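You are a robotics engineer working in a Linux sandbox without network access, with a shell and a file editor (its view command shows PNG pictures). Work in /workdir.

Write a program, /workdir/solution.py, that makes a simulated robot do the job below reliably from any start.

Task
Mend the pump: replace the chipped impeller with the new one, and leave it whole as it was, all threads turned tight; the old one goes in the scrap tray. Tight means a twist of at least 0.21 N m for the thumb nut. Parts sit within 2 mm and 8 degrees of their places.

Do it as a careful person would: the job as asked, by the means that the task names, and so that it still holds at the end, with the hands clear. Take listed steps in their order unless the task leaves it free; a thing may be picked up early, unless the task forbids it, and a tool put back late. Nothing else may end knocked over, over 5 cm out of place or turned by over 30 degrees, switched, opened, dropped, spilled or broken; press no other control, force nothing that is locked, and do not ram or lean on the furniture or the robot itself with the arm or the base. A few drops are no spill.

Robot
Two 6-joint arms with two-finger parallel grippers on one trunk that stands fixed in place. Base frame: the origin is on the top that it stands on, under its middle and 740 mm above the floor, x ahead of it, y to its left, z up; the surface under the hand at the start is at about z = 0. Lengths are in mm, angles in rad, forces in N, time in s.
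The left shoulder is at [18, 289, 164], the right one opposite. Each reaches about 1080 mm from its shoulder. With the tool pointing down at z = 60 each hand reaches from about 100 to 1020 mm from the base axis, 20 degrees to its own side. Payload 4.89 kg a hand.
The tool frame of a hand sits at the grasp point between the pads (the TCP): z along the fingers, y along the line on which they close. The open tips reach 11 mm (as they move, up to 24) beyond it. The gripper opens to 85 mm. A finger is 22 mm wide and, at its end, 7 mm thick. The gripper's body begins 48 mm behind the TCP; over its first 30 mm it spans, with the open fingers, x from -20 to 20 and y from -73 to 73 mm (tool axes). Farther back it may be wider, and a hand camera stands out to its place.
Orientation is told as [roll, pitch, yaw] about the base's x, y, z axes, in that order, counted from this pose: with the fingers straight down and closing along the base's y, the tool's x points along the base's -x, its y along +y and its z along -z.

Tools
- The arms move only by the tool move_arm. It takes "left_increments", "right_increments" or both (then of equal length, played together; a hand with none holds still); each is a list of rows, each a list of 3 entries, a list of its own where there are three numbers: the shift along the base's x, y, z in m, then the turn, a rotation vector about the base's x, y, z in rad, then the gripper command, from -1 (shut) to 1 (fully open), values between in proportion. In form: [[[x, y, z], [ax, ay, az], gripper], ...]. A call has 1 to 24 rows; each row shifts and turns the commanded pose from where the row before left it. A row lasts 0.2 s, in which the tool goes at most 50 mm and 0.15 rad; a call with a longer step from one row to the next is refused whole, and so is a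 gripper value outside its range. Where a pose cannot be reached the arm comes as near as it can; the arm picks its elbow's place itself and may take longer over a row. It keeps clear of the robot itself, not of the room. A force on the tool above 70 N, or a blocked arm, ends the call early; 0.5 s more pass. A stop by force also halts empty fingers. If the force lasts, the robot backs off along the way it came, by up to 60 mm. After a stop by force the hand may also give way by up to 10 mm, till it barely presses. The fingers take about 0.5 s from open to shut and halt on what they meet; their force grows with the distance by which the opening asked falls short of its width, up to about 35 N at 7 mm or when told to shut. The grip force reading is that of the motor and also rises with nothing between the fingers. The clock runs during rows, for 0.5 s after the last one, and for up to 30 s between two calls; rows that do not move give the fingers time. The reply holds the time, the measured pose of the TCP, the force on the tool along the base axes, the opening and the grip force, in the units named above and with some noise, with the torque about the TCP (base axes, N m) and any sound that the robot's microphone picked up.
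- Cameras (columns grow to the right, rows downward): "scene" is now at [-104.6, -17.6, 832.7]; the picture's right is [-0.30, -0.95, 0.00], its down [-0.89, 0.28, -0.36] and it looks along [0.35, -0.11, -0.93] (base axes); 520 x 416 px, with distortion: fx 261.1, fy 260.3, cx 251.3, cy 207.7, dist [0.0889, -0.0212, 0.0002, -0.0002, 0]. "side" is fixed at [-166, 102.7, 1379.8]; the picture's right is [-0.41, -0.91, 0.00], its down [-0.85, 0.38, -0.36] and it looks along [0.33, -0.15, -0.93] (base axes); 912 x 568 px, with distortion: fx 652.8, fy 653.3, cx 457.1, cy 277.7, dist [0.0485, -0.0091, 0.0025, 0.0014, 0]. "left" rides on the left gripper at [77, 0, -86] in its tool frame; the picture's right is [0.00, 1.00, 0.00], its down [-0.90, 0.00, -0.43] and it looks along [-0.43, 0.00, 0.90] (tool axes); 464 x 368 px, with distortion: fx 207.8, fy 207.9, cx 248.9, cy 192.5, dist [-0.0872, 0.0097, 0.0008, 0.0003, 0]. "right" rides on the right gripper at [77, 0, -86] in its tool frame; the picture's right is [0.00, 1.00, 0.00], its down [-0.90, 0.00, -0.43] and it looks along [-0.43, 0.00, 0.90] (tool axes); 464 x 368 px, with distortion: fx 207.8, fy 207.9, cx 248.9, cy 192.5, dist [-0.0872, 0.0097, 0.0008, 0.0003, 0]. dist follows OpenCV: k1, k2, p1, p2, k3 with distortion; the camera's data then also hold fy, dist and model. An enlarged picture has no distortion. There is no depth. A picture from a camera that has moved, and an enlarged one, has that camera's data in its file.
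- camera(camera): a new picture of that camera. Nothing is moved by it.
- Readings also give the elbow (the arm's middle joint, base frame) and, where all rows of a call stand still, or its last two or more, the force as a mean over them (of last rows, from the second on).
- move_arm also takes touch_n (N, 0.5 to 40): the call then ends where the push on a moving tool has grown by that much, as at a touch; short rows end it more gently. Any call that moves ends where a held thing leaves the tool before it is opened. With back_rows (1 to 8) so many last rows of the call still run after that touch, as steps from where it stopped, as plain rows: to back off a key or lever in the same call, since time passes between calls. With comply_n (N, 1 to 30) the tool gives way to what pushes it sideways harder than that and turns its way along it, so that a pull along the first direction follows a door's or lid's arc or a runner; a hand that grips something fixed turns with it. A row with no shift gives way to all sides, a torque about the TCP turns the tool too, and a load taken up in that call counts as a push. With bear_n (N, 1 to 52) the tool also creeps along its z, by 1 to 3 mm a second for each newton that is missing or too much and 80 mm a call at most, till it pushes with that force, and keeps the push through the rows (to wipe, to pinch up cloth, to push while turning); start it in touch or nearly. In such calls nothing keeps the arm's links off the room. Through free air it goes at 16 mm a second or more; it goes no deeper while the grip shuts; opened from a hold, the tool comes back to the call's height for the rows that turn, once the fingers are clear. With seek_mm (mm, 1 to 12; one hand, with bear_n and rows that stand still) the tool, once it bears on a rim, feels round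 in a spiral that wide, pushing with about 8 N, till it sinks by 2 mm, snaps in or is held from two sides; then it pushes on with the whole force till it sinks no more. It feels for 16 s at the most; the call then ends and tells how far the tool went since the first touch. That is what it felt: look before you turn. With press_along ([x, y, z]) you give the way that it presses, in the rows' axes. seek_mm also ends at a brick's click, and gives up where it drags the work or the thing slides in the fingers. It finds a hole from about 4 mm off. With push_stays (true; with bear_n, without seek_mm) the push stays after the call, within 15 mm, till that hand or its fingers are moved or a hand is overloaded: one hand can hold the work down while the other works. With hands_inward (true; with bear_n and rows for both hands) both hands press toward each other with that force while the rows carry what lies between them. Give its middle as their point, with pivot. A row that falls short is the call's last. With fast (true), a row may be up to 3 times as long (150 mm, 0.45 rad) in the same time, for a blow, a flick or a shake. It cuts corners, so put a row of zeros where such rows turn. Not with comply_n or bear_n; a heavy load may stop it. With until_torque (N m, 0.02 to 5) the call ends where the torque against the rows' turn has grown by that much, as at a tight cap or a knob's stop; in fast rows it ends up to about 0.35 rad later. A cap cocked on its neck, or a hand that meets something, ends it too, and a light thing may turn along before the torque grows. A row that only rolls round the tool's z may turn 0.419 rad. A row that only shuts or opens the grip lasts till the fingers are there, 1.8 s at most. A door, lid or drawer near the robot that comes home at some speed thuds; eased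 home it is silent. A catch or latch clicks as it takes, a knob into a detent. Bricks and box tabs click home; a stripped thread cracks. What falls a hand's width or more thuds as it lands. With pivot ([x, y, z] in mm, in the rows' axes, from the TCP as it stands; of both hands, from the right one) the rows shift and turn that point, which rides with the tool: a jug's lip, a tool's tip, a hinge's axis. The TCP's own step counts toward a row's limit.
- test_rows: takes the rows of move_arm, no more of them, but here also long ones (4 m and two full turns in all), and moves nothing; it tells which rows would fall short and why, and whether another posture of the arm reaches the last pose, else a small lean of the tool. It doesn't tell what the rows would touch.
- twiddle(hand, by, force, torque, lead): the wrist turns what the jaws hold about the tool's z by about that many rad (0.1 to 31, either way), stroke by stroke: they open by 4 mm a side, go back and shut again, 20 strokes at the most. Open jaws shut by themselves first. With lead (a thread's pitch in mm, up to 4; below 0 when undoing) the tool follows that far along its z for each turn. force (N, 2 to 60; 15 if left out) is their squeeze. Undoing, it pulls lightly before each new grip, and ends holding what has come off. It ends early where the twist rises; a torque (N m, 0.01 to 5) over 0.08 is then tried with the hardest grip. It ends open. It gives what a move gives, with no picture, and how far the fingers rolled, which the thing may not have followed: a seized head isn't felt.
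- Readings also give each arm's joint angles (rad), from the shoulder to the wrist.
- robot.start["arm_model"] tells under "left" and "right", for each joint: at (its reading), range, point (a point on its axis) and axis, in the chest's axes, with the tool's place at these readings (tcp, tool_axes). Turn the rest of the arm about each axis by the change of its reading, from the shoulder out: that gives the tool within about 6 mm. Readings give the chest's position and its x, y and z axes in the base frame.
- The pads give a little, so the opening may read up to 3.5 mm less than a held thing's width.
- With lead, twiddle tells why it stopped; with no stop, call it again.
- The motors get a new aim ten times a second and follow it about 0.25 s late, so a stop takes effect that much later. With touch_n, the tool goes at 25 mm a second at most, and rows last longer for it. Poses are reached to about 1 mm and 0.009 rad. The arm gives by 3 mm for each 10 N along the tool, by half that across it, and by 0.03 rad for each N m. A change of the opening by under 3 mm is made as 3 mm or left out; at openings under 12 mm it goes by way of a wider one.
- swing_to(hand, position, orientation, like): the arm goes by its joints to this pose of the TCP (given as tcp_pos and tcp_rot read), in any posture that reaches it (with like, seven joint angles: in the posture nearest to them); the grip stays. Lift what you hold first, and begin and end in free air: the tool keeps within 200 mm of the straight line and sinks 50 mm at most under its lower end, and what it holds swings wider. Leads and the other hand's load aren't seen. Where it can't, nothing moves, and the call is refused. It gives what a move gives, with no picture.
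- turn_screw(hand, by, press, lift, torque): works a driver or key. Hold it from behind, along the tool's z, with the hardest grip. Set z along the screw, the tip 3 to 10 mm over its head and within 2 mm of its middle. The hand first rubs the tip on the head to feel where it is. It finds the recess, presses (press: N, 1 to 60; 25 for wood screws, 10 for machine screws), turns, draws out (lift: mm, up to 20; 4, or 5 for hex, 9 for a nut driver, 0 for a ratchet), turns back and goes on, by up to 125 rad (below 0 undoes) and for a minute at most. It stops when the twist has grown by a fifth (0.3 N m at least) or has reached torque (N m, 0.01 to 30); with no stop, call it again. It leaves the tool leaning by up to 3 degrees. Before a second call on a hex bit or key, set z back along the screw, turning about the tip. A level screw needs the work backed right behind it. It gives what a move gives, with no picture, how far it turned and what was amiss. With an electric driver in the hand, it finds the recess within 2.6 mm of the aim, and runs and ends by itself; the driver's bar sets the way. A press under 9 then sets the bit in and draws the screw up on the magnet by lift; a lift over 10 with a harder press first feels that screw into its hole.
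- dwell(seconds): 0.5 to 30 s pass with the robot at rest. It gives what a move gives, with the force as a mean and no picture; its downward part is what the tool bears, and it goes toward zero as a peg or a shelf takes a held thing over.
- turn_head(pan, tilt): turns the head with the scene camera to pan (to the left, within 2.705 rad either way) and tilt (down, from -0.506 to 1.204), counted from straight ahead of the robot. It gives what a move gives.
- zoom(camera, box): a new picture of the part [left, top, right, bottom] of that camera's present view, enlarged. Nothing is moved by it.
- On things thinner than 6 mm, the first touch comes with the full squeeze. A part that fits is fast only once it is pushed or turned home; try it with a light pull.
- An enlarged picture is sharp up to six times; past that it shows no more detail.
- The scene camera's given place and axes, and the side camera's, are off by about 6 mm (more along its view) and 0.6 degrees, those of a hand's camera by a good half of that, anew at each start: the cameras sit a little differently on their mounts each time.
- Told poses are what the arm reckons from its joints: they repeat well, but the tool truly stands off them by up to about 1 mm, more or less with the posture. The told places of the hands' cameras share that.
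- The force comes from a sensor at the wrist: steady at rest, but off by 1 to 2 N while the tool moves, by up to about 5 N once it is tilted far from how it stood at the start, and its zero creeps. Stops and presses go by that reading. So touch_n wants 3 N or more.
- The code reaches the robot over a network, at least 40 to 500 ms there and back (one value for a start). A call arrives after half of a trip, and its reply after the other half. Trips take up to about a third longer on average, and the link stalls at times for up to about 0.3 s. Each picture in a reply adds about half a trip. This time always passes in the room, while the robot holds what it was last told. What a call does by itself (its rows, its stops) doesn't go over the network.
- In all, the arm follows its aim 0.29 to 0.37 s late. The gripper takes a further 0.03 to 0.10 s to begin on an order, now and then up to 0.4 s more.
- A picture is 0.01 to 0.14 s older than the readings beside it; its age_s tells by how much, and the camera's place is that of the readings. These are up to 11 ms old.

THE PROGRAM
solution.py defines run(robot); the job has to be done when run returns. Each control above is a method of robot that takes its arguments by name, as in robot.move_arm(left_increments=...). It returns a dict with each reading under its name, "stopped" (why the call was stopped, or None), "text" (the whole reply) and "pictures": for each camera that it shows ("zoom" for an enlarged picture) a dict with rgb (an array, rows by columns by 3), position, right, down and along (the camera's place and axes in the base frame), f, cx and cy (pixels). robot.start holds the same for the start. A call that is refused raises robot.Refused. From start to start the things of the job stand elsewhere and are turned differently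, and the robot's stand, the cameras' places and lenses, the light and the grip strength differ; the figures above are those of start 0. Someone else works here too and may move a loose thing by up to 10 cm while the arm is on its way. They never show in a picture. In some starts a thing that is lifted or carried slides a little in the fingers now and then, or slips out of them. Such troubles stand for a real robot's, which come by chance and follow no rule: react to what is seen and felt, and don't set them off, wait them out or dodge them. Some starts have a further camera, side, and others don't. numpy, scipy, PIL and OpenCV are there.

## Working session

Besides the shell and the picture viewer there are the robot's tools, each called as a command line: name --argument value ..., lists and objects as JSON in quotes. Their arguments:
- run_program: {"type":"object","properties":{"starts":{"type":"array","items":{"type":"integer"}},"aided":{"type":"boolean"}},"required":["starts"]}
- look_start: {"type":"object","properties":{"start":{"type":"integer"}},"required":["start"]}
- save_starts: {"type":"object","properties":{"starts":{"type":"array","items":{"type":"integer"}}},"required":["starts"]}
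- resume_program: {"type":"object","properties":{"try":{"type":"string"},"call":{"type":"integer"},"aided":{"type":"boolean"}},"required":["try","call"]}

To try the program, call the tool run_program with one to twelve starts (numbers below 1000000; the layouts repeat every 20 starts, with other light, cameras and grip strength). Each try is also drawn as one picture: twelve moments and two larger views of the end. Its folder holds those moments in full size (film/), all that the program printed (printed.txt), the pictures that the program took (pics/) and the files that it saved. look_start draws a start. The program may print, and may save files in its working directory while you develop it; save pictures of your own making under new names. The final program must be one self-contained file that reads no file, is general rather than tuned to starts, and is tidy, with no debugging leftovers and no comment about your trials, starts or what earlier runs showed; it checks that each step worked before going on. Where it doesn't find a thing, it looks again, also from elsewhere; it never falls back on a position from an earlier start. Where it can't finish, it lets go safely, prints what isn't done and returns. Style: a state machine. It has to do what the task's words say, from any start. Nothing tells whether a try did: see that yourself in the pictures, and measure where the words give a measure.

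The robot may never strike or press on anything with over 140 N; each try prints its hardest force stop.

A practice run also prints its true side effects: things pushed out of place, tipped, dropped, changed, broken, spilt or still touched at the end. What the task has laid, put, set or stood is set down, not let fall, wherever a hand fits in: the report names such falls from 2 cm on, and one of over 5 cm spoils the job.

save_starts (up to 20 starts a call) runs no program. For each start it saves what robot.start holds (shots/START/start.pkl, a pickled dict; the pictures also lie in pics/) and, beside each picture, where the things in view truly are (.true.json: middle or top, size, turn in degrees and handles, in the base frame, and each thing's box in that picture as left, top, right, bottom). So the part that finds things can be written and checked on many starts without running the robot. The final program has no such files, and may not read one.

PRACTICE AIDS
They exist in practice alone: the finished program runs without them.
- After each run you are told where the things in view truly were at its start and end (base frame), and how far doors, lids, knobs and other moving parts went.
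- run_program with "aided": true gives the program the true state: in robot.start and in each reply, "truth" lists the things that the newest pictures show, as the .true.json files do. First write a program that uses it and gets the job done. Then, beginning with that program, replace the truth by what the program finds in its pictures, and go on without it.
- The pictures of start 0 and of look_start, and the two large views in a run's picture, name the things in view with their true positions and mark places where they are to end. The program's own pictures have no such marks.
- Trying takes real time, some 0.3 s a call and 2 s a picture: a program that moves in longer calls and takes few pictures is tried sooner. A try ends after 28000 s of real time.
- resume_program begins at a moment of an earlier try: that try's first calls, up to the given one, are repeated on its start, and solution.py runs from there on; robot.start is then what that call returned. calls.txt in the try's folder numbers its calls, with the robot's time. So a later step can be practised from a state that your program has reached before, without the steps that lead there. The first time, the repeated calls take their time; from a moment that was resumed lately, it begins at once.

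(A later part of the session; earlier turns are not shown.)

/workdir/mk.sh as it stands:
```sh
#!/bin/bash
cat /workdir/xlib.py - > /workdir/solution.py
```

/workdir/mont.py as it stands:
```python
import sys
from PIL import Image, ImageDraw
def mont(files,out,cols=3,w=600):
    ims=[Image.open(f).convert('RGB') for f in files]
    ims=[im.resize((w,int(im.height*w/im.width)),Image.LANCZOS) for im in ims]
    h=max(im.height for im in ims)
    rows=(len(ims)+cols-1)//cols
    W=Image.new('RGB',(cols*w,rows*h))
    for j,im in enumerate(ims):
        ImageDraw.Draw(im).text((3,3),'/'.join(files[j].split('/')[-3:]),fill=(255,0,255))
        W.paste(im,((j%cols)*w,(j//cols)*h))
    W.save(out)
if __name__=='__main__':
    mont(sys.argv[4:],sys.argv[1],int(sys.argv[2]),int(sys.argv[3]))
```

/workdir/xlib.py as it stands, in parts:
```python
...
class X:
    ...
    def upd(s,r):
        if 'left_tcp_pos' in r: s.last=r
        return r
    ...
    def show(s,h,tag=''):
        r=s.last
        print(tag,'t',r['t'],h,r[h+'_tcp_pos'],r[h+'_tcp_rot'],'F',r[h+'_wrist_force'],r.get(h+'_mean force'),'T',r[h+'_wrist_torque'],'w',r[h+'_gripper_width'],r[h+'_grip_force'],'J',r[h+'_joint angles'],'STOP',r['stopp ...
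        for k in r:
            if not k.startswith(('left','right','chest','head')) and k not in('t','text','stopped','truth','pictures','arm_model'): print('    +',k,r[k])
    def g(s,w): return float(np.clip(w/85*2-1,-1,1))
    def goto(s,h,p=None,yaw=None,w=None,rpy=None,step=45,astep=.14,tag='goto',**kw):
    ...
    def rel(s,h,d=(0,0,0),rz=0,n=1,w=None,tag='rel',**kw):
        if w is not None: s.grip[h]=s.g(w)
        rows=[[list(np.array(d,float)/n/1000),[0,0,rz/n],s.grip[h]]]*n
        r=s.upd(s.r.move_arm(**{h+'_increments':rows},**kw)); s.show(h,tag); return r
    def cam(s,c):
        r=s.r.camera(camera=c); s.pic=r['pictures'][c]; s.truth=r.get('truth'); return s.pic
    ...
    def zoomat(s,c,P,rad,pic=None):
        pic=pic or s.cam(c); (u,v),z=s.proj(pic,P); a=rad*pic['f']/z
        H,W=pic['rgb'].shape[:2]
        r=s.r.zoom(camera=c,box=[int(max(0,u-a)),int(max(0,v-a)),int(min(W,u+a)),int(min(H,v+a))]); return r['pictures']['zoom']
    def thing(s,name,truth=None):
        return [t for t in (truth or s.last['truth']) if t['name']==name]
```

View /tmp/a.png

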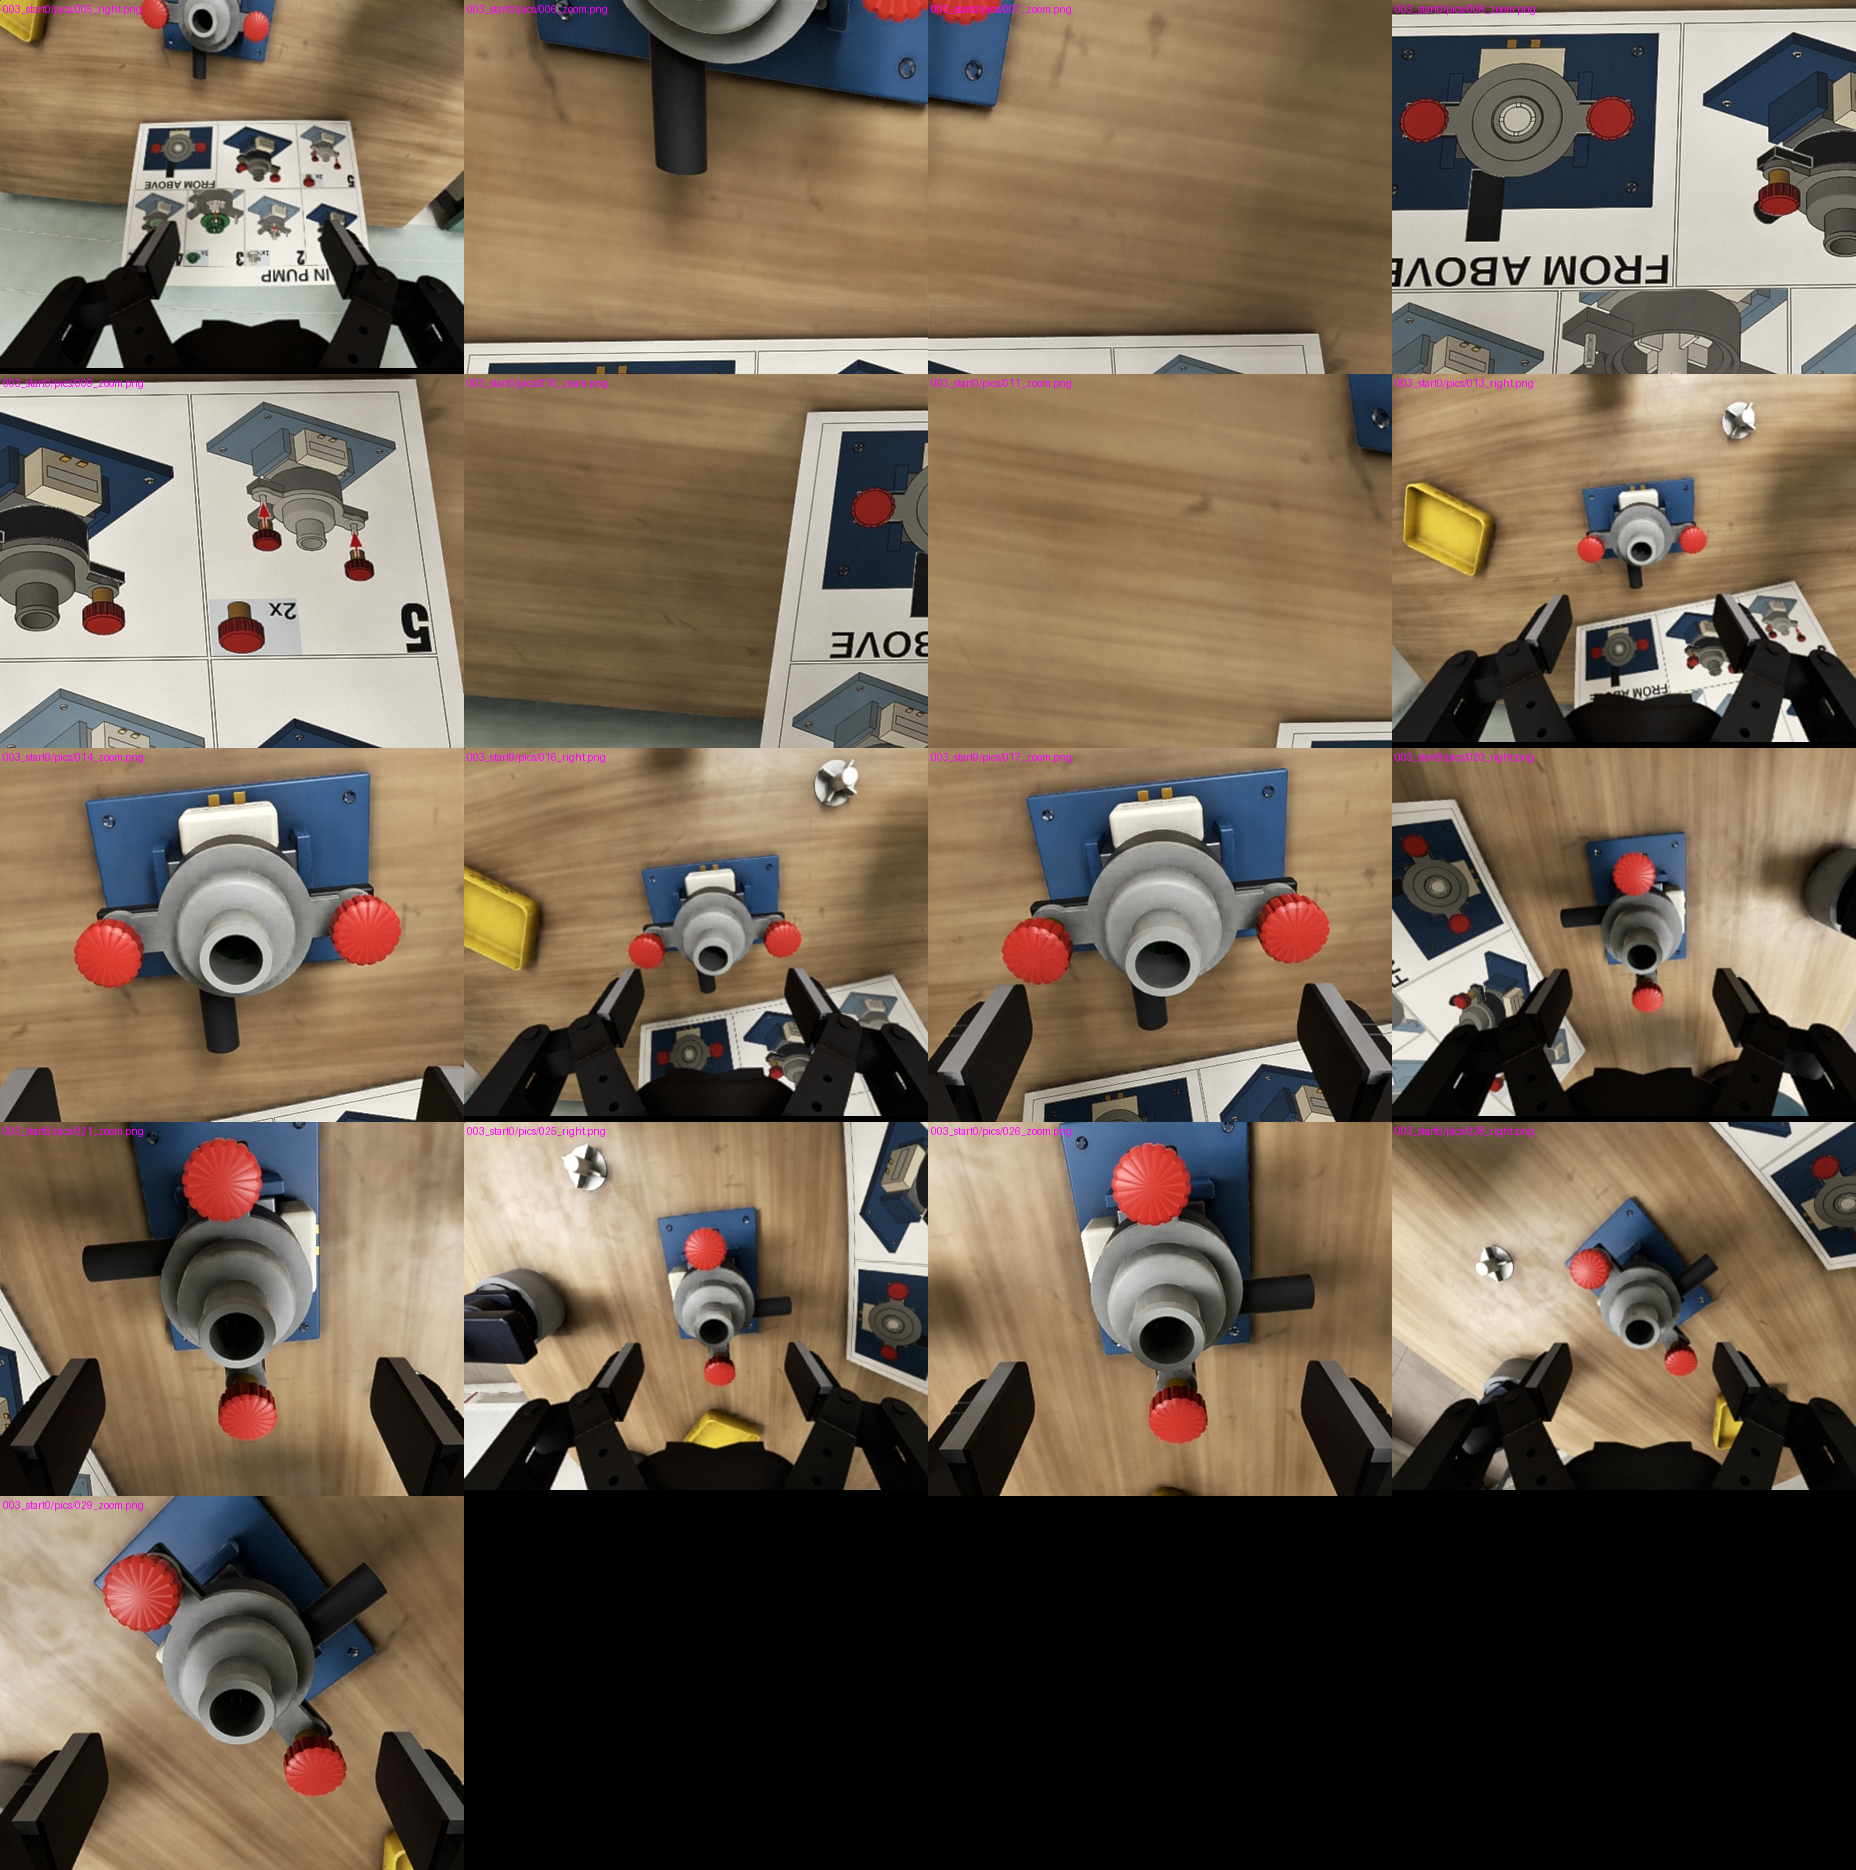

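```bash
cd /workdir; ./mk.sh <<'EOF'
def run(robot):
    x=X(robot); h='right'
    x.goto('left',[450,420,420],0)
    x.goto(h,[330,-100,386],0)
    x.goto(h,[266,-27,180],1.57,w=50)
    x.zoomat(h,[266,-27,110],50)
    x.goto(h,[266,-27,126],1.57,w=42)
    x.goto(h,[266,-27,126],1.57,w=42)
    x.zoomat(h,[266,-27,110],50)
    x.rel(h,w=0,n=3)
    x.zoomat(h,[266,-27,110],50)
    for i in range(3):
        r=x.upd(robot.twiddle(hand=h,by=-6.28,force=40,lead=-1.0)); print(r['text']); 
        x.zoomat(h,[266,-27,110],50); print(x.thing('thumb nut',x.truth))
        robot.zoom(camera='side',box=[355,255,475,375])
EOF
```

```text
(no output)
```

run_program --starts '[0]' --aided true

```text
start 0: the program ran to its end; ended at 126 s after 24 calls; force stops 0; side effects: none; picture: runs/004_start0/film.png
truly, at the start (base frame, mm): new impeller middle [125.0, 156.0, 16.0], turned -28.0 degrees; fluff strainer middle [261.0, 27.0, 91.0], turned -85.0 degrees; pump cover middle [261.0, 27.0, 108.0], turned -85.0 degrees; thumb nut middle [256.0, 80.0, 104.0], turned -85.0 degrees; thumb nut middle [266.0, -27.0, 104.0], turned -85.0 degrees; chipped impeller middle [261.0, 27.0, 80.0], turned -85.0 degrees; pump scrap top [268.0, -287.0, 4.0], turned -120.0 degrees; pump leaflet middle [513.0, 126.0, 133.0], turned -76.0 degrees
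truly, at the end (base frame, mm): new impeller middle [125.0, 156.0, 16.0], turned -28.0 degrees; fluff strainer middle [261.0, 27.0, 91.0], turned -85.0 degrees; pump cover middle [261.0, 27.0, 108.0], turned -85.0 degrees; thumb nut middle [256.0, 80.0, 104.0], turned -85.0 degrees; thumb nut middle [266.0, -27.0, 107.0], turned -86.0 degrees; chipped impeller middle [261.0, 27.0, 80.0], turned -85.0 degrees; pump scrap top [268.0, -287.0, 4.0], turned -120.0 degrees; pump leaflet middle [513.0, 126.0, 133.0], turned -76.0 degrees; scrap tray middle [268.0, -287.0, 14.0], turned -120.0 degrees
 nut', 'centre': [256.0, 80.0, 104.0], 'size': [28.0, 28.0, 28.0], 'yaw': -85.0, 'tilt': 0, 'foot_top_z': [90.0, 117.0]}, {'name': 'thumb nut', 'centre': [266.0, -27.0, 105.0], 'size': [28.0, 28.0, 28.0], 'yaw': -85.0, 'tilt': 0, 'foot_top_z': [91.0, 118.0]}]
t: 87.0
left_tcp_pos: [449.7, 420.2, 419.4]
left_tcp_rot: [-0.002, 0.0, 0.002]
left_wrist_force: [0.2, -0.3, 0.1]
left_mean force: [0.28, -0.23, 0.13]
left_wrist_torque: [0.03, -0.01, 0.01]
left_gripper_width: 85.3
left_grip_force: 0.1
left_joint angles: [-0.353, -0.276, 0.0, 1.62, 1.342, 1.569, -0.351]
left_elbow: [-46.0, 373.1, 573.0]
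right_tcp_pos: [266.2, -27.5, 129.3]
right_tcp_rot: [0.0, -0.011, 1.557]
right_wrist_force: [0.6, 0.1, -0.6]
right_mean force: [0.72, 0.02, -0.36]
right_wrist_torque: [-0.03, 0.1, 0.0]
right_gripper_width: 41.2
right_grip_force: 0.0
right_joint angles: [0.777, -0.012, 0.0, 2.173, 2.169, 1.564, -0.782]
right_elbow: [52.1, -419.1, 589.1]
chest position: [-0.1, -0.2, 164.2]
chest axes: [[1.0, 0.0, 0.0], [0.0, 1.0, 0.0], [0.0, 0.0, 1.0]]
head pan, tilt: [-0.307, 1.199]
fingers rolled: -6.283
strokes: 4
[{'name': 'thumb nut', 'centre': [256.0, 80.0, 104.0], 'size': [28.0, 28.0, 28.0], 'yaw': -85.0, 'tilt': 0, 'foot_top_z': [90.0, 117.0]}, {'name': 'thumb nut', 'centre': [266.0, -27.0, 106.0], 'size': [28.0, 28.0, 28.0], 'yaw': -85.0, 'tilt': 0, 'foot_top_z': [92.0, 119.0]}]
t: 125.1
left_tcp_pos: [449.7, 420.2, 419.4]
left_tcp_rot: [-0.002, 0.0, 0.002]
left_wrist_force: [0.2, -0.1, 0.0]
left_mean force: [0.16, -0.16, -0.02]
left_wrist_torque: [0.01, 0.0, -0.01]
left_gripper_width: 85.3
left_grip_force: 0.1
left_joint angles: [-0.353, -0.276, 0.0, 1.62, 1.342, 1.569, -0.351]
left_elbow: [-46.0, 373.1, 573.0]
right_tcp_pos: [266.5, -27.2, 130.0]
right_tcp_rot: [0.01, -0.014, 1.55]
right_wrist_force: [0.7, -0.2, -0.4]
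right_mean force: [0.75, -0.22, -0.28]
right_wrist_torque: [0.03, 0.1, 0.0]
right_gripper_width: 41.2
right_grip_force: 0.1
right_joint angles: [0.771, -0.012, 0.0, 2.169, 2.161, 1.553, -0.778]
right_elbow: [51.1, -419.0, 589.0]
chest position: [-0.1, -0.2, 164.2]
chest axes: [[1.0, 0.0, 0.0], [0.0, 1.0, 0.0], [0.0, 0.0, 1.0]]
head pan, tilt: [-0.307, 1.199]
fingers rolled: -6.283
strokes: 4
[{'name': 'thumb nut', 'centre': [256.0, 80.0, 104.0], 'size': [28.0, 28.0, 28.0], 'yaw': -85.0, 'tilt': 0, 'foot_top_z': [90.0, 117.0]}, {'name': 'thumb nut', 'centre': [266.0, -27.0, 107.0], 'size': [28.0, 28.0, 28.0], 'yaw': -86.0, 'tilt': 0, 'foot_top_z': [93.0, 120.0]}]
```

```bash
cd /workdir; grep -E '^(goto|rel)' runs/004_start0/printed.txt; cat runs/004_start0/calls.txt | tr '\n' ';'; python3 mont.py /tmp/a.png 4 464 $(ls runs/004_start0/pics/*.png | tail -n +5 | head -12)
```

```text
goto t 1.9 left [449.5, 420.5, 419.4] [-0.005, -0.002, 0.002] F [0.2, -0.2, 0.2] None T [0.03, 0.0, 0.01] w 85.3 0.1 J [-0.356, -0.278, 0.0, 1.62, 1.342, 1.566, -0.354] STOP None
goto t 4.1 right [329.8, -100.4, 386.2] [-0.003, -0.002, 0.0] F [0.8, -0.4, 0.3] None T [0.07, 0.12, -0.02] w 85.3 0.0 J [0.546, -0.218, 0.0, 1.663, 1.445, 1.574, 0.546] STOP None
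goto t 7.2 right [266.1, -26.9, 179.3] [0.002, 0.006, 1.573] F [0.4, -0.1, 0.8] None T [0.03, 0.06, 0.01] w 50.4 0.2 J [0.782, -0.072, 0.0, 2.08, 2.002, 1.573, -0.791] STOP None
goto t 8.7 right [266.2, -27.8, 126.4] [0.002, -0.004, 1.571] F [0.3, 0.3, 1.1] None T [-0.04, 0.05, 0.0] w 42.4 0.1 J [0.778, -0.005, 0.0, 2.173, 2.169, 1.567, -0.794] STOP None
goto t 9.7 right [266.5, -26.7, 126.5] [0.0, -0.004, 1.571] F [0.9, 0.6, 0.8] None T [-0.09, 0.12, 0.02] w 42.4 0.0 J [0.778, -0.003, 0.0, 2.171, 2.171, 1.567, -0.792] STOP None
rel t 11.6 right [266.1, -26.7, 126.3] [0.002, -0.004, 1.569] F [0.7, 0.5, 0.9] [0.52, 0.59, 1.2] T [-0.06, 0.16, -0.03] w 27.6 34.8 J [0.778, -0.002, 0.0, 2.171, 2.169, 1.567, -0.789] STOP None
1 1.9 s move_arm;2 4.1 s move_arm;3 7.2 s move_arm;4 7.3 s camera;5 7.5 s zoom;6 8.7 s move_arm;7 9.7 s move_arm;8 9.8 s camera;9 9.9 s zoom;10 11.6 s move_arm;11 11.7 s camera;12 11.8 s zoom;13 48.9 s twiddle;14 49.0 s camera;15 49.2 s zoom;16 49.4 s zoom;17 87.0 s twiddle;18 87.1 s camera;19 87.3 s zoom;20 87.5 s zoom;21 125.1 s twiddle;22 125.2 s camera;23 125.4 s zoom;24 125.6 s zoom;
```

View /tmp/a.png

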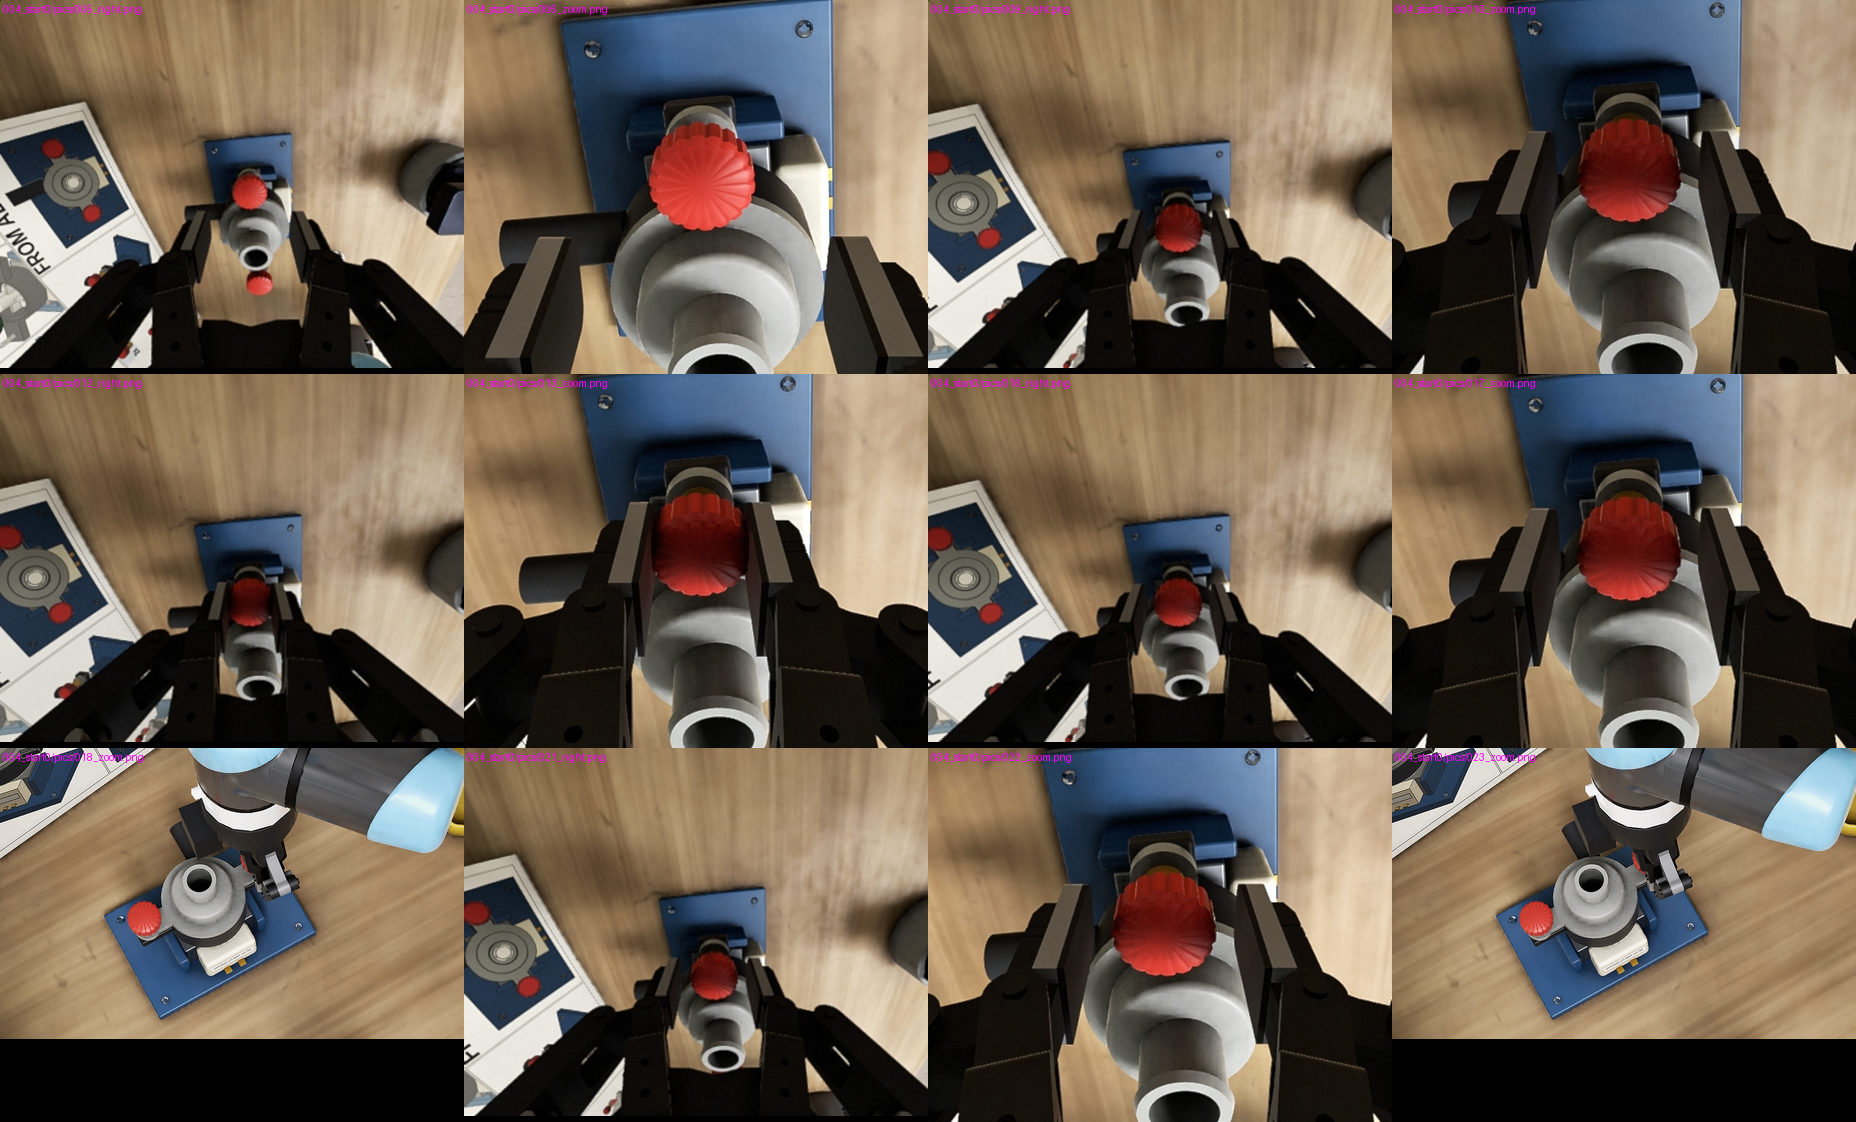

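```bash
cd /workdir; ./mk.sh <<'EOF'
def run(robot):
    x=X(robot); h='right'
    print(robot.start.keys())
    x.last=robot.move_arm(right_increments=[[[0,0,0],[0,0,0],x.g(41)]])
    for i in range(3):
        r=x.upd(robot.twiddle(hand=h,by=-31,force=40,lead=-1.0)); x.show(h,'tw')
        x.zoomat(h,[266,-27,110],50); print(x.thing('thumb nut',x.truth))
        if r['right_grip_force']>5: break
    x.grip[h]=-1
    x.rel(h,[0,0,30],n=4)
    x.zoomat(h,[266,-27,120],50); print(x.thing('thumb nut',x.truth))
    robot.zoom(camera='side',box=[355,255,475,375])
EOF
```

```text
(no output)
```

resume_program --try "004_start0" --call 21 --aided true

```text
start 0: the program ran to its end; ended at 230 s after 11 calls; force stops 0; side effects: pump nut is still touched; picture: runs/005_start0/film.png
truly, at the start (base frame, mm): new impeller middle [125.0, 156.0, 16.0], turned -28.0 degrees; fluff strainer middle [261.0, 27.0, 91.0], turned -85.0 degrees; pump cover middle [261.0, 27.0, 108.0], turned -85.0 degrees; thumb nut middle [256.0, 80.0, 104.0], turned -85.0 degrees; thumb nut middle [266.0, -27.0, 104.0], turned -85.0 degrees; chipped impeller middle [261.0, 27.0, 80.0], turned -85.0 degrees; pump scrap top [268.0, -287.0, 4.0], turned -120.0 degrees; pump leaflet middle [513.0, 126.0, 133.0], turned -76.0 degrees
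truly, at the end (base frame, mm): new impeller middle [125.0, 156.0, 16.0], turned -28.0 degrees; fluff strainer middle [261.0, 27.0, 91.0], turned -85.0 degrees; pump cover middle [261.0, 27.0, 108.0], turned -85.0 degrees; thumb nut middle [256.0, 80.0, 104.0], turned -85.0 degrees; thumb nut middle [267.0, -27.0, 145.0], turned 26.0 degrees; chipped impeller middle [261.0, 27.0, 80.0], turned -85.0 degrees; pump scrap top [268.0, -287.0, 4.0], turned -120.0 degrees; pump leaflet middle [513.0, 126.0, 133.0], turned -76.0 degrees; scrap tray middle [268.0, -287.0, 14.0], turned -120.0 degrees
dict_keys(['stopped', 'text', 't', 'left_tcp_pos', 'left_tcp_rot', 'left_wrist_force', 'left_mean force', 'left_wrist_torque', 'left_gripper_width', 'left_grip_force', 'left_joint angles', 'left_elbow', 'right_tcp_pos', 'right_tcp_rot', 'right_wrist_force', 'right_mean force', 'right_wrist_torque', 'right_gripper_width', 'right_grip_force', 'right_joint angles', 'right_elbow', 'chest position', 'chest axes', 'head pan, tilt', 'fingers rolled', 'strokes', 'truth', 'pictures', 'arm_model'])
tw t 194.8 right [266.5, -27.1, 131.9] [0.0, -0.012, -2.808] F [0.2, -0.8, -0.2] [0.25, -0.93, -0.39] T [0.1, 0.04, 0.01] w 41.2 0.1 J [0.777, -0.007, 0.0, 2.155, 2.136, 1.566, -2.697] STOP None
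    + fingers rolled -14.486
    + strokes 6
[{'name': 'thumb nut', 'centre': [256.0, 80.0, 104.0], 'size': [28.0, 28.0, 28.0], 'yaw': -85.0, 'tilt': 0, 'foot_top_z': [90.0, 117.0]}, {'name': 'thumb nut', 'centre': [266.0, -27.0, 109.0], 'size': [28.0, 28.0, 28.0], 'yaw': 25.0, 'tilt': 0, 'foot_top_z': [95.0, 123.0]}]
tw t 227.4 right [266.4, -26.9, 137.4] [0.005, -0.006, -2.81] F [0.6, 0.3, -0.4] None T [-0.05, 0.08, -0.01] w 27.6 34.6 J [0.782, -0.016, 0.0, 2.147, 2.126, 1.573, -2.691] STOP it has come off its thread and is still held
    + fingers rolled -6.283
    + strokes 3
[{'name': 'thumb nut', 'centre': [256.0, 80.0, 104.0], 'size': [28.0, 28.0, 28.0], 'yaw': -85.0, 'tilt': 0, 'foot_top_z': [90.0, 117.0]}, {'name': 'thumb nut', 'centre': [267.0, -27.0, 115.0], 'size': [28.0, 28.0, 28.0], 'yaw': 26.0, 'tilt': 1, 'foot_top_z': [101.0, 129.0]}]
rel t 229.3 right [266.3, -26.8, 167.6] [0.005, -0.006, -2.81] F [0.6, -0.2, -1.1] None T [0.03, 0.08, -0.01] w 27.6 34.6 J [0.782, -0.056, 0.0, 2.098, 2.033, 1.573, -2.691] STOP None
[{'name': 'thumb nut', 'centre': [256.0, 80.0, 104.0], 'size': [28.0, 28.0, 28.0], 'yaw': -85.0, 'tilt': 0, 'foot_top_z': [90.0, 117.0]}, {'name': 'thumb nut', 'centre': [267.0, -27.0, 145.0], 'size': [28.0, 28.0, 28.0], 'yaw': 26.0, 'tilt': 1, 'foot_top_z': [131.0, 159.0]}]
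```

```bash
cd /workdir; d=$(ls -d runs/* | tail -1); echo $d; cat $d/printed.txt; cat $d/calls.txt | tr '\n' ';'; python3 mont.py /tmp/a.png 4 464 $(ls $d/pics/*.png | tail -n 8)
```

```text
runs/005_start0
dict_keys(['stopped', 'text', 't', 'left_tcp_pos', 'left_tcp_rot', 'left_wrist_force', 'left_mean force', 'left_wrist_torque', 'left_gripper_width', 'left_grip_force', 'left_joint angles', 'left_elbow', 'right_tcp_pos', 'right_tcp_rot', 'right_wrist_force', 'right_mean force', 'right_wrist_torque', 'right_gripper_width', 'right_grip_force', 'right_joint angles', 'right_elbow', 'chest position', 'chest axes', 'head pan, tilt', 'fingers rolled', 'strokes', 'truth', 'pictures', 'arm_model'])
tw t 194.8 right [266.5, -27.1, 131.9] [0.0, -0.012, -2.808] F [0.2, -0.8, -0.2] [0.25, -0.93, -0.39] T [0.1, 0.04, 0.01] w 41.2 0.1 J [0.777, -0.007, 0.0, 2.155, 2.136, 1.566, -2.697] STOP None
    + fingers rolled -14.486
    + strokes 6
[{'name': 'thumb nut', 'centre': [256.0, 80.0, 104.0], 'size': [28.0, 28.0, 28.0], 'yaw': -85.0, 'tilt': 0, 'foot_top_z': [90.0, 117.0]}, {'name': 'thumb nut', 'centre': [266.0, -27.0, 109.0], 'size': [28.0, 28.0, 28.0], 'yaw': 25.0, 'tilt': 0, 'foot_top_z': [95.0, 123.0]}]
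tw t 227.4 right [266.4, -26.9, 137.4] [0.005, -0.006, -2.81] F [0.6, 0.3, -0.4] None T [-0.05, 0.08, -0.01] w 27.6 34.6 J [0.782, -0.016, 0.0, 2.147, 2.126, 1.573, -2.691] STOP it has come off its thread and is still held
    + fingers rolled -6.283
    + strokes 3
[{'name': 'thumb nut', 'centre': [256.0, 80.0, 104.0], 'size': [28.0, 28.0, 28.0], 'yaw': -85.0, 'tilt': 0, 'foot_top_z': [90.0, 117.0]}, {'name': 'thumb nut', 'centre': [267.0, -27.0, 115.0], 'size': [28.0, 28.0, 28.0], 'yaw': 26.0, 'tilt': 1, 'foot_top_z': [101.0, 129.0]}]
rel t 229.3 right [266.3, -26.8, 167.6] [0.005, -0.006, -2.81] F [0.6, -0.2, -1.1] None T [0.03, 0.08, -0.01] w 27.6 34.6 J [0.782, -0.056, 0.0, 2.098, 2.033, 1.573, -2.691] STOP None
[{'name': 'thumb nut', 'centre': [256.0, 80.0, 104.0], 'size': [28.0, 28.0, 28.0], 'yaw': -85.0, 'tilt': 0, 'foot_top_z': [90.0, 117.0]}, {'name': 'thumb nut', 'centre': [267.0, -27.0, 145.0], 'size': [28.0, 28.0, 28.0], 'yaw': 26.0, 'tilt': 1, 'foot_top_z': [131.0, 159.0]}]
1 1.9 s move_arm;2 4.1 s move_arm;3 7.2 s move_arm;4 7.3 s camera;5 7.5 s zoom;6 8.7 s move_arm;7 9.7 s move_arm;8 9.8 s camera;9 9.9 s zoom;10 11.6 s move_arm;11 11.7 s camera;12 11.8 s zoom;13 48.9 s twiddle;14 49.0 s camera;15 49.2 s zoom;16 49.4 s zoom;17 87.0 s twiddle;18 87.1 s camera;19 87.3 s zoom;20 87.5 s zoom;21 125.1 s twiddle;22 126.1 s move_arm;23 194.8 s twiddle;24 194.9 s camera;25 195.0 s zoom;26 227.4 s twiddle;27 227.5 s camera;28 227.7 s zoom;29 229.3 s move_arm;30 229.4 s camera;31 229.6 s zoom;32 229.8 s zoom;
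```

View /tmp/a.png

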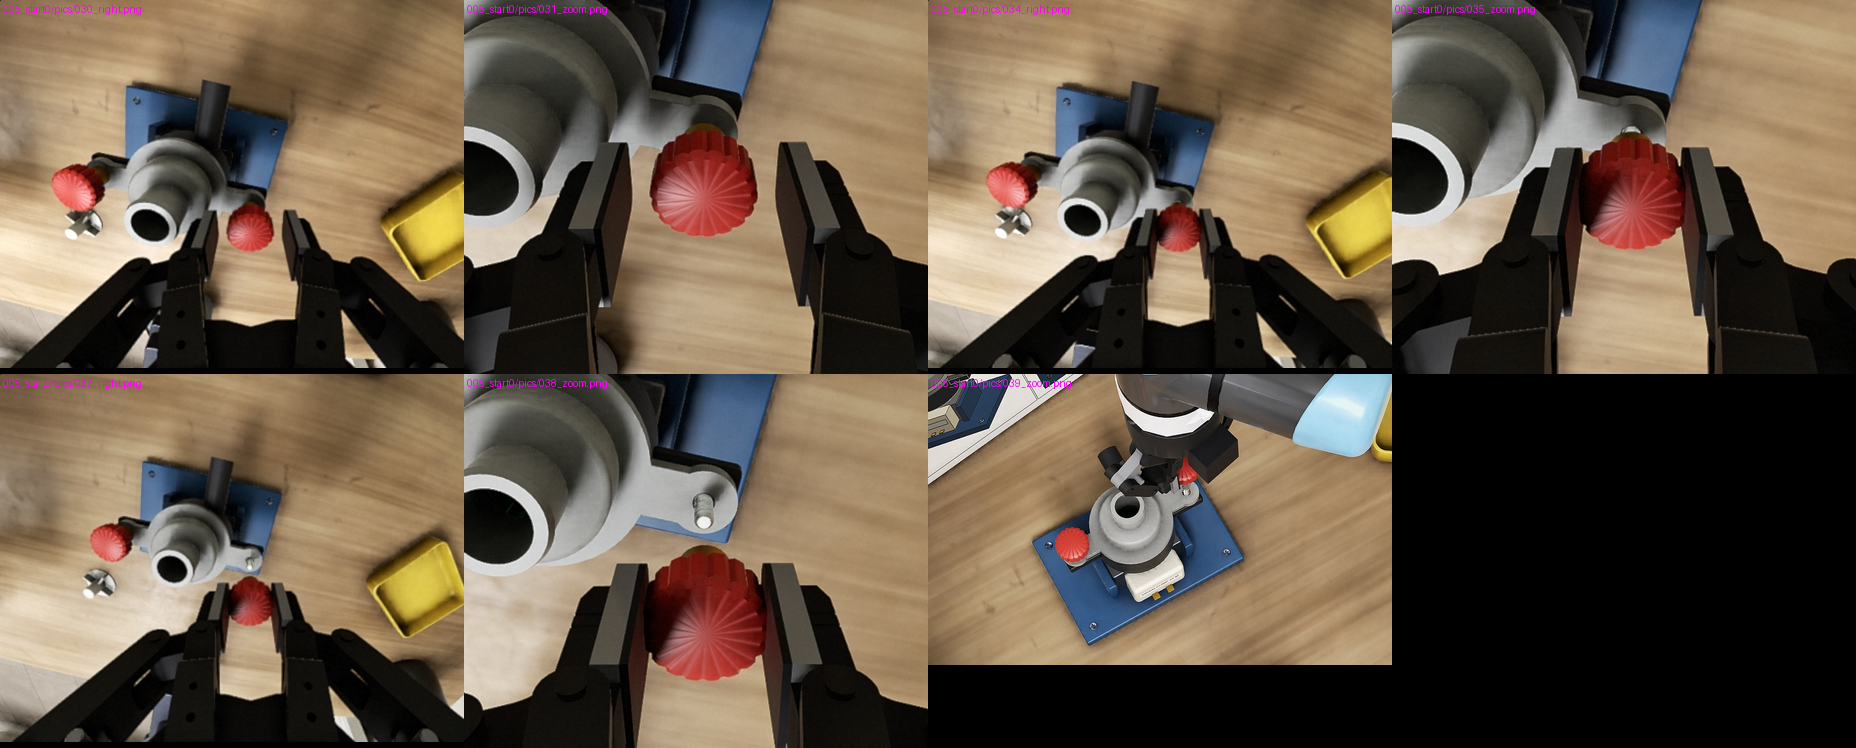

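```bash
cd /workdir; cat >> xlib.py <<'EOF'
    def j6(s,h): return s.last[h+'_joint angles'][6]
    def spin(s,h,a,dz=0,w=None,tag='spin',step=.415,pre=0,post=None,**kw):
        if w is not None: s.grip[h]=s.g(w)
        n=math.ceil(abs(a)/step)
        rows=[[[0,0,0],[0,0,0],s.grip[h]]]*pre+[[[0,0,dz/n/1000],[0,0,a/n],s.grip[h]]]*n
        if post is not None:
            s.grip[h]=s.g(post); rows+=[[[0,0,0],[0,0,0],s.grip[h]]]
        r=s.upd(s.r.move_arm(**{h+'_increments':rows},**kw)); s.show(h,tag); return r
    def tr(s,*names):
        s.cam('scene')
        for t in s.truth:
            if t['name'] in names: print('   TRUE',t['name'],t['centre'],t['yaw'],t['tilt'],t['foot_top_z'])
EOF
./mk.sh <<'EOF'
def run(robot):
    x=X(robot); h='right'; x.grip[h]=-1
    x.spin(h,-3.47)
    x.goto(h,[300,-130,170],0)
    x.goto(h,[300,-130,45],0)
    x.rel(h,[0,0,-15],n=5,touch_n=3)
    x.rel(h,n=3)
    x.rel(h,w=42,n=1)
    x.rel(h,[0,0,50],n=2)
    x.zoomat(h,[300,-130,20],40); x.tr('thumb nut')
    x.goto(h,[300,-130,170],0)
    x.goto(h,[256,80.5,170],-1.9)
    x.goto(h,[256,80.5,126],-1.9)
    for i in range(8):
        x.spin(h,5.7,dz=5.7/6.283,w=0,pre=1)
        r=x.rel(h,[0,0,3],n=3,touch_n=5)
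        x.tr('thumb nut')
        if not r['stopped'] and abs(r['right_wrist_force'][2])<3: break
        x.rel(h,[0,0,-2.0],n=1)
        x.spin(h,-5.7,w=38,pre=1)
    x.rel(h,[0,0,30],n=3)
    x.zoomat(h,[256,80,120],50)
EOF
```

```text
(no output)
```

resume_program --try "005_start0" --call 29 --aided true

```text
start 0: the program ran to its end; ended at 322 s after 49 calls; force stops 0; side effects: pump nut is still touched; picture: runs/006_start0/film.png
truly, at the start (base frame, mm): new impeller middle [125.0, 156.0, 16.0], turned -28.0 degrees; fluff strainer middle [261.0, 27.0, 91.0], turned -85.0 degrees; pump cover middle [261.0, 27.0, 108.0], turned -85.0 degrees; thumb nut middle [256.0, 80.0, 104.0], turned -85.0 degrees; thumb nut middle [266.0, -27.0, 104.0], turned -85.0 degrees; chipped impeller middle [261.0, 27.0, 80.0], turned -85.0 degrees; pump scrap top [268.0, -287.0, 4.0], turned -120.0 degrees; pump leaflet middle [513.0, 126.0, 133.0], turned -76.0 degrees
truly, at the end (base frame, mm): new impeller middle [125.0, 156.0, 16.0], turned -28.0 degrees; pump cover middle [261.0, 26.0, 108.0], turned -85.0 degrees; thumb nut middle [256.0, 80.0, 144.0], turned 41.0 degrees; thumb nut middle [301.0, -130.0, 14.0], turned -173.0 degrees; chipped impeller middle [261.0, 27.0, 80.0], turned -85.0 degrees; pump scrap top [268.0, -287.0, 4.0], turned -120.0 degrees; pump leaflet middle [513.0, 126.0, 133.0], turned -76.0 degrees; scrap tray middle [268.0, -287.0, 14.0], turned -120.0 degrees
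l got
    + stopped in row 3 (right hand) the force on the tool changed by as much as was asked; the commanded pose now lies on the row's line, as far along as the tool got
   TRUE thumb nut [256.0, 80.0, 108.0] 108.0 0 [95.0, 122.0]
   TRUE thumb nut [301.0, -130.0, 14.0] -173.0 0 [0.0, 28.0]
rel t 299.6 right [256.3, 80.7, 121.1] [-0.001, -0.004, -2.48] F [2.3, -2.2, 4.7] None T [-0.08, 0.03, 0.04] w 27.6 34.6 J [0.944, 0.222, 0.0, 1.93, 2.149, 1.569, -2.859] STOP None
spin t 304.0 right [255.4, 80.1, 119.0] [-0.002, -0.003, -1.899] F [0.3, -0.3, 0.4] None T [0.02, 0.04, 0.01] w 37.9 0.1 J [0.946, 0.225, 0.0, 1.932, 2.154, 1.571, 2.845] STOP None
spin t 307.9 right [255.9, 80.2, 120.1] [-0.004, -0.005, -2.48] F [0.2, -0.3, -3.4] None T [-0.01, 0.0, -0.02] w 27.2 34.5 J [0.944, 0.223, 0.0, 1.932, 2.152, 1.567, -2.861] STOP None
rel t 309.3 right [255.9, 80.2, 120.0] [-0.004, -0.005, -2.48] F [-0.1, -0.5, -0.2] None T [-0.05, 0.05, 0.02] w 27.2 35.0 J [0.944, 0.223, 0.0, 1.932, 2.152, 1.567, -2.861] STOP stopped in row 3 (right hand): the force on the tool changed by as much as was asked; the commanded pose now lies on the row's line, as far along as the tool got
    + stopped in row 3 (right hand) the force on the tool changed by as much as was asked; the commanded pose now lies on the row's line, as far along as the tool got
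   TRUE thumb nut [256.0, 80.0, 109.0] 75.0 0 [95.0, 123.0]
   TRUE thumb nut [301.0, -130.0, 14.0] -173.0 0 [0.0, 28.0]
rel t 310.4 right [255.9, 80.2, 120.0] [-0.004, -0.004, -2.48] F [-0.9, -1.4, 4.1] None T [-0.06, 0.02, 0.03] w 27.2 35.0 J [0.944, 0.223, 0.0, 1.932, 2.152, 1.567, -2.861] STOP None
spin t 314.9 right [255.9, 80.2, 117.9] [-0.003, -0.004, -1.895] F [0.9, 0.4, 0.8] None T [-0.07, 0.14, 0.03] w 37.9 0.0 J [0.944, 0.225, 0.0, 1.934, 2.155, 1.567, 2.84] STOP None
spin t 318.9 right [255.6, 80.6, 119.6] [-0.002, -0.004, -2.482] F [0.8, -1.1, 0.3] None T [0.0, 0.12, 0.01] w 27.6 34.6 J [0.944, 0.223, 0.0, 1.932, 2.154, 1.569, -2.857] STOP None
rel t 320.2 right [255.9, 80.6, 122.3] [-0.002, -0.004, -2.483] F [0.2, 0.2, 0.1] None T [-0.04, 0.03, 0.0] w 27.6 34.7 J [0.944, 0.22, 0.0, 1.929, 2.145, 1.567, -2.855] STOP None
   TRUE thumb nut [256.0, 81.0, 113.0] 41.0 0 [100.0, 127.0]
   TRUE thumb nut [301.0, -130.0, 14.0] -173.0 0 [0.0, 28.0]
rel t 321.8 right [255.5, 80.3, 152.8] [-0.002, -0.004, -2.483] F [0.9, -0.1, -0.5] None T [0.01, 0.14, -0.01] w 27.6 34.6 J [0.944, 0.18, 0.0, 1.888, 2.065, 1.567, -2.855] STOP None
```

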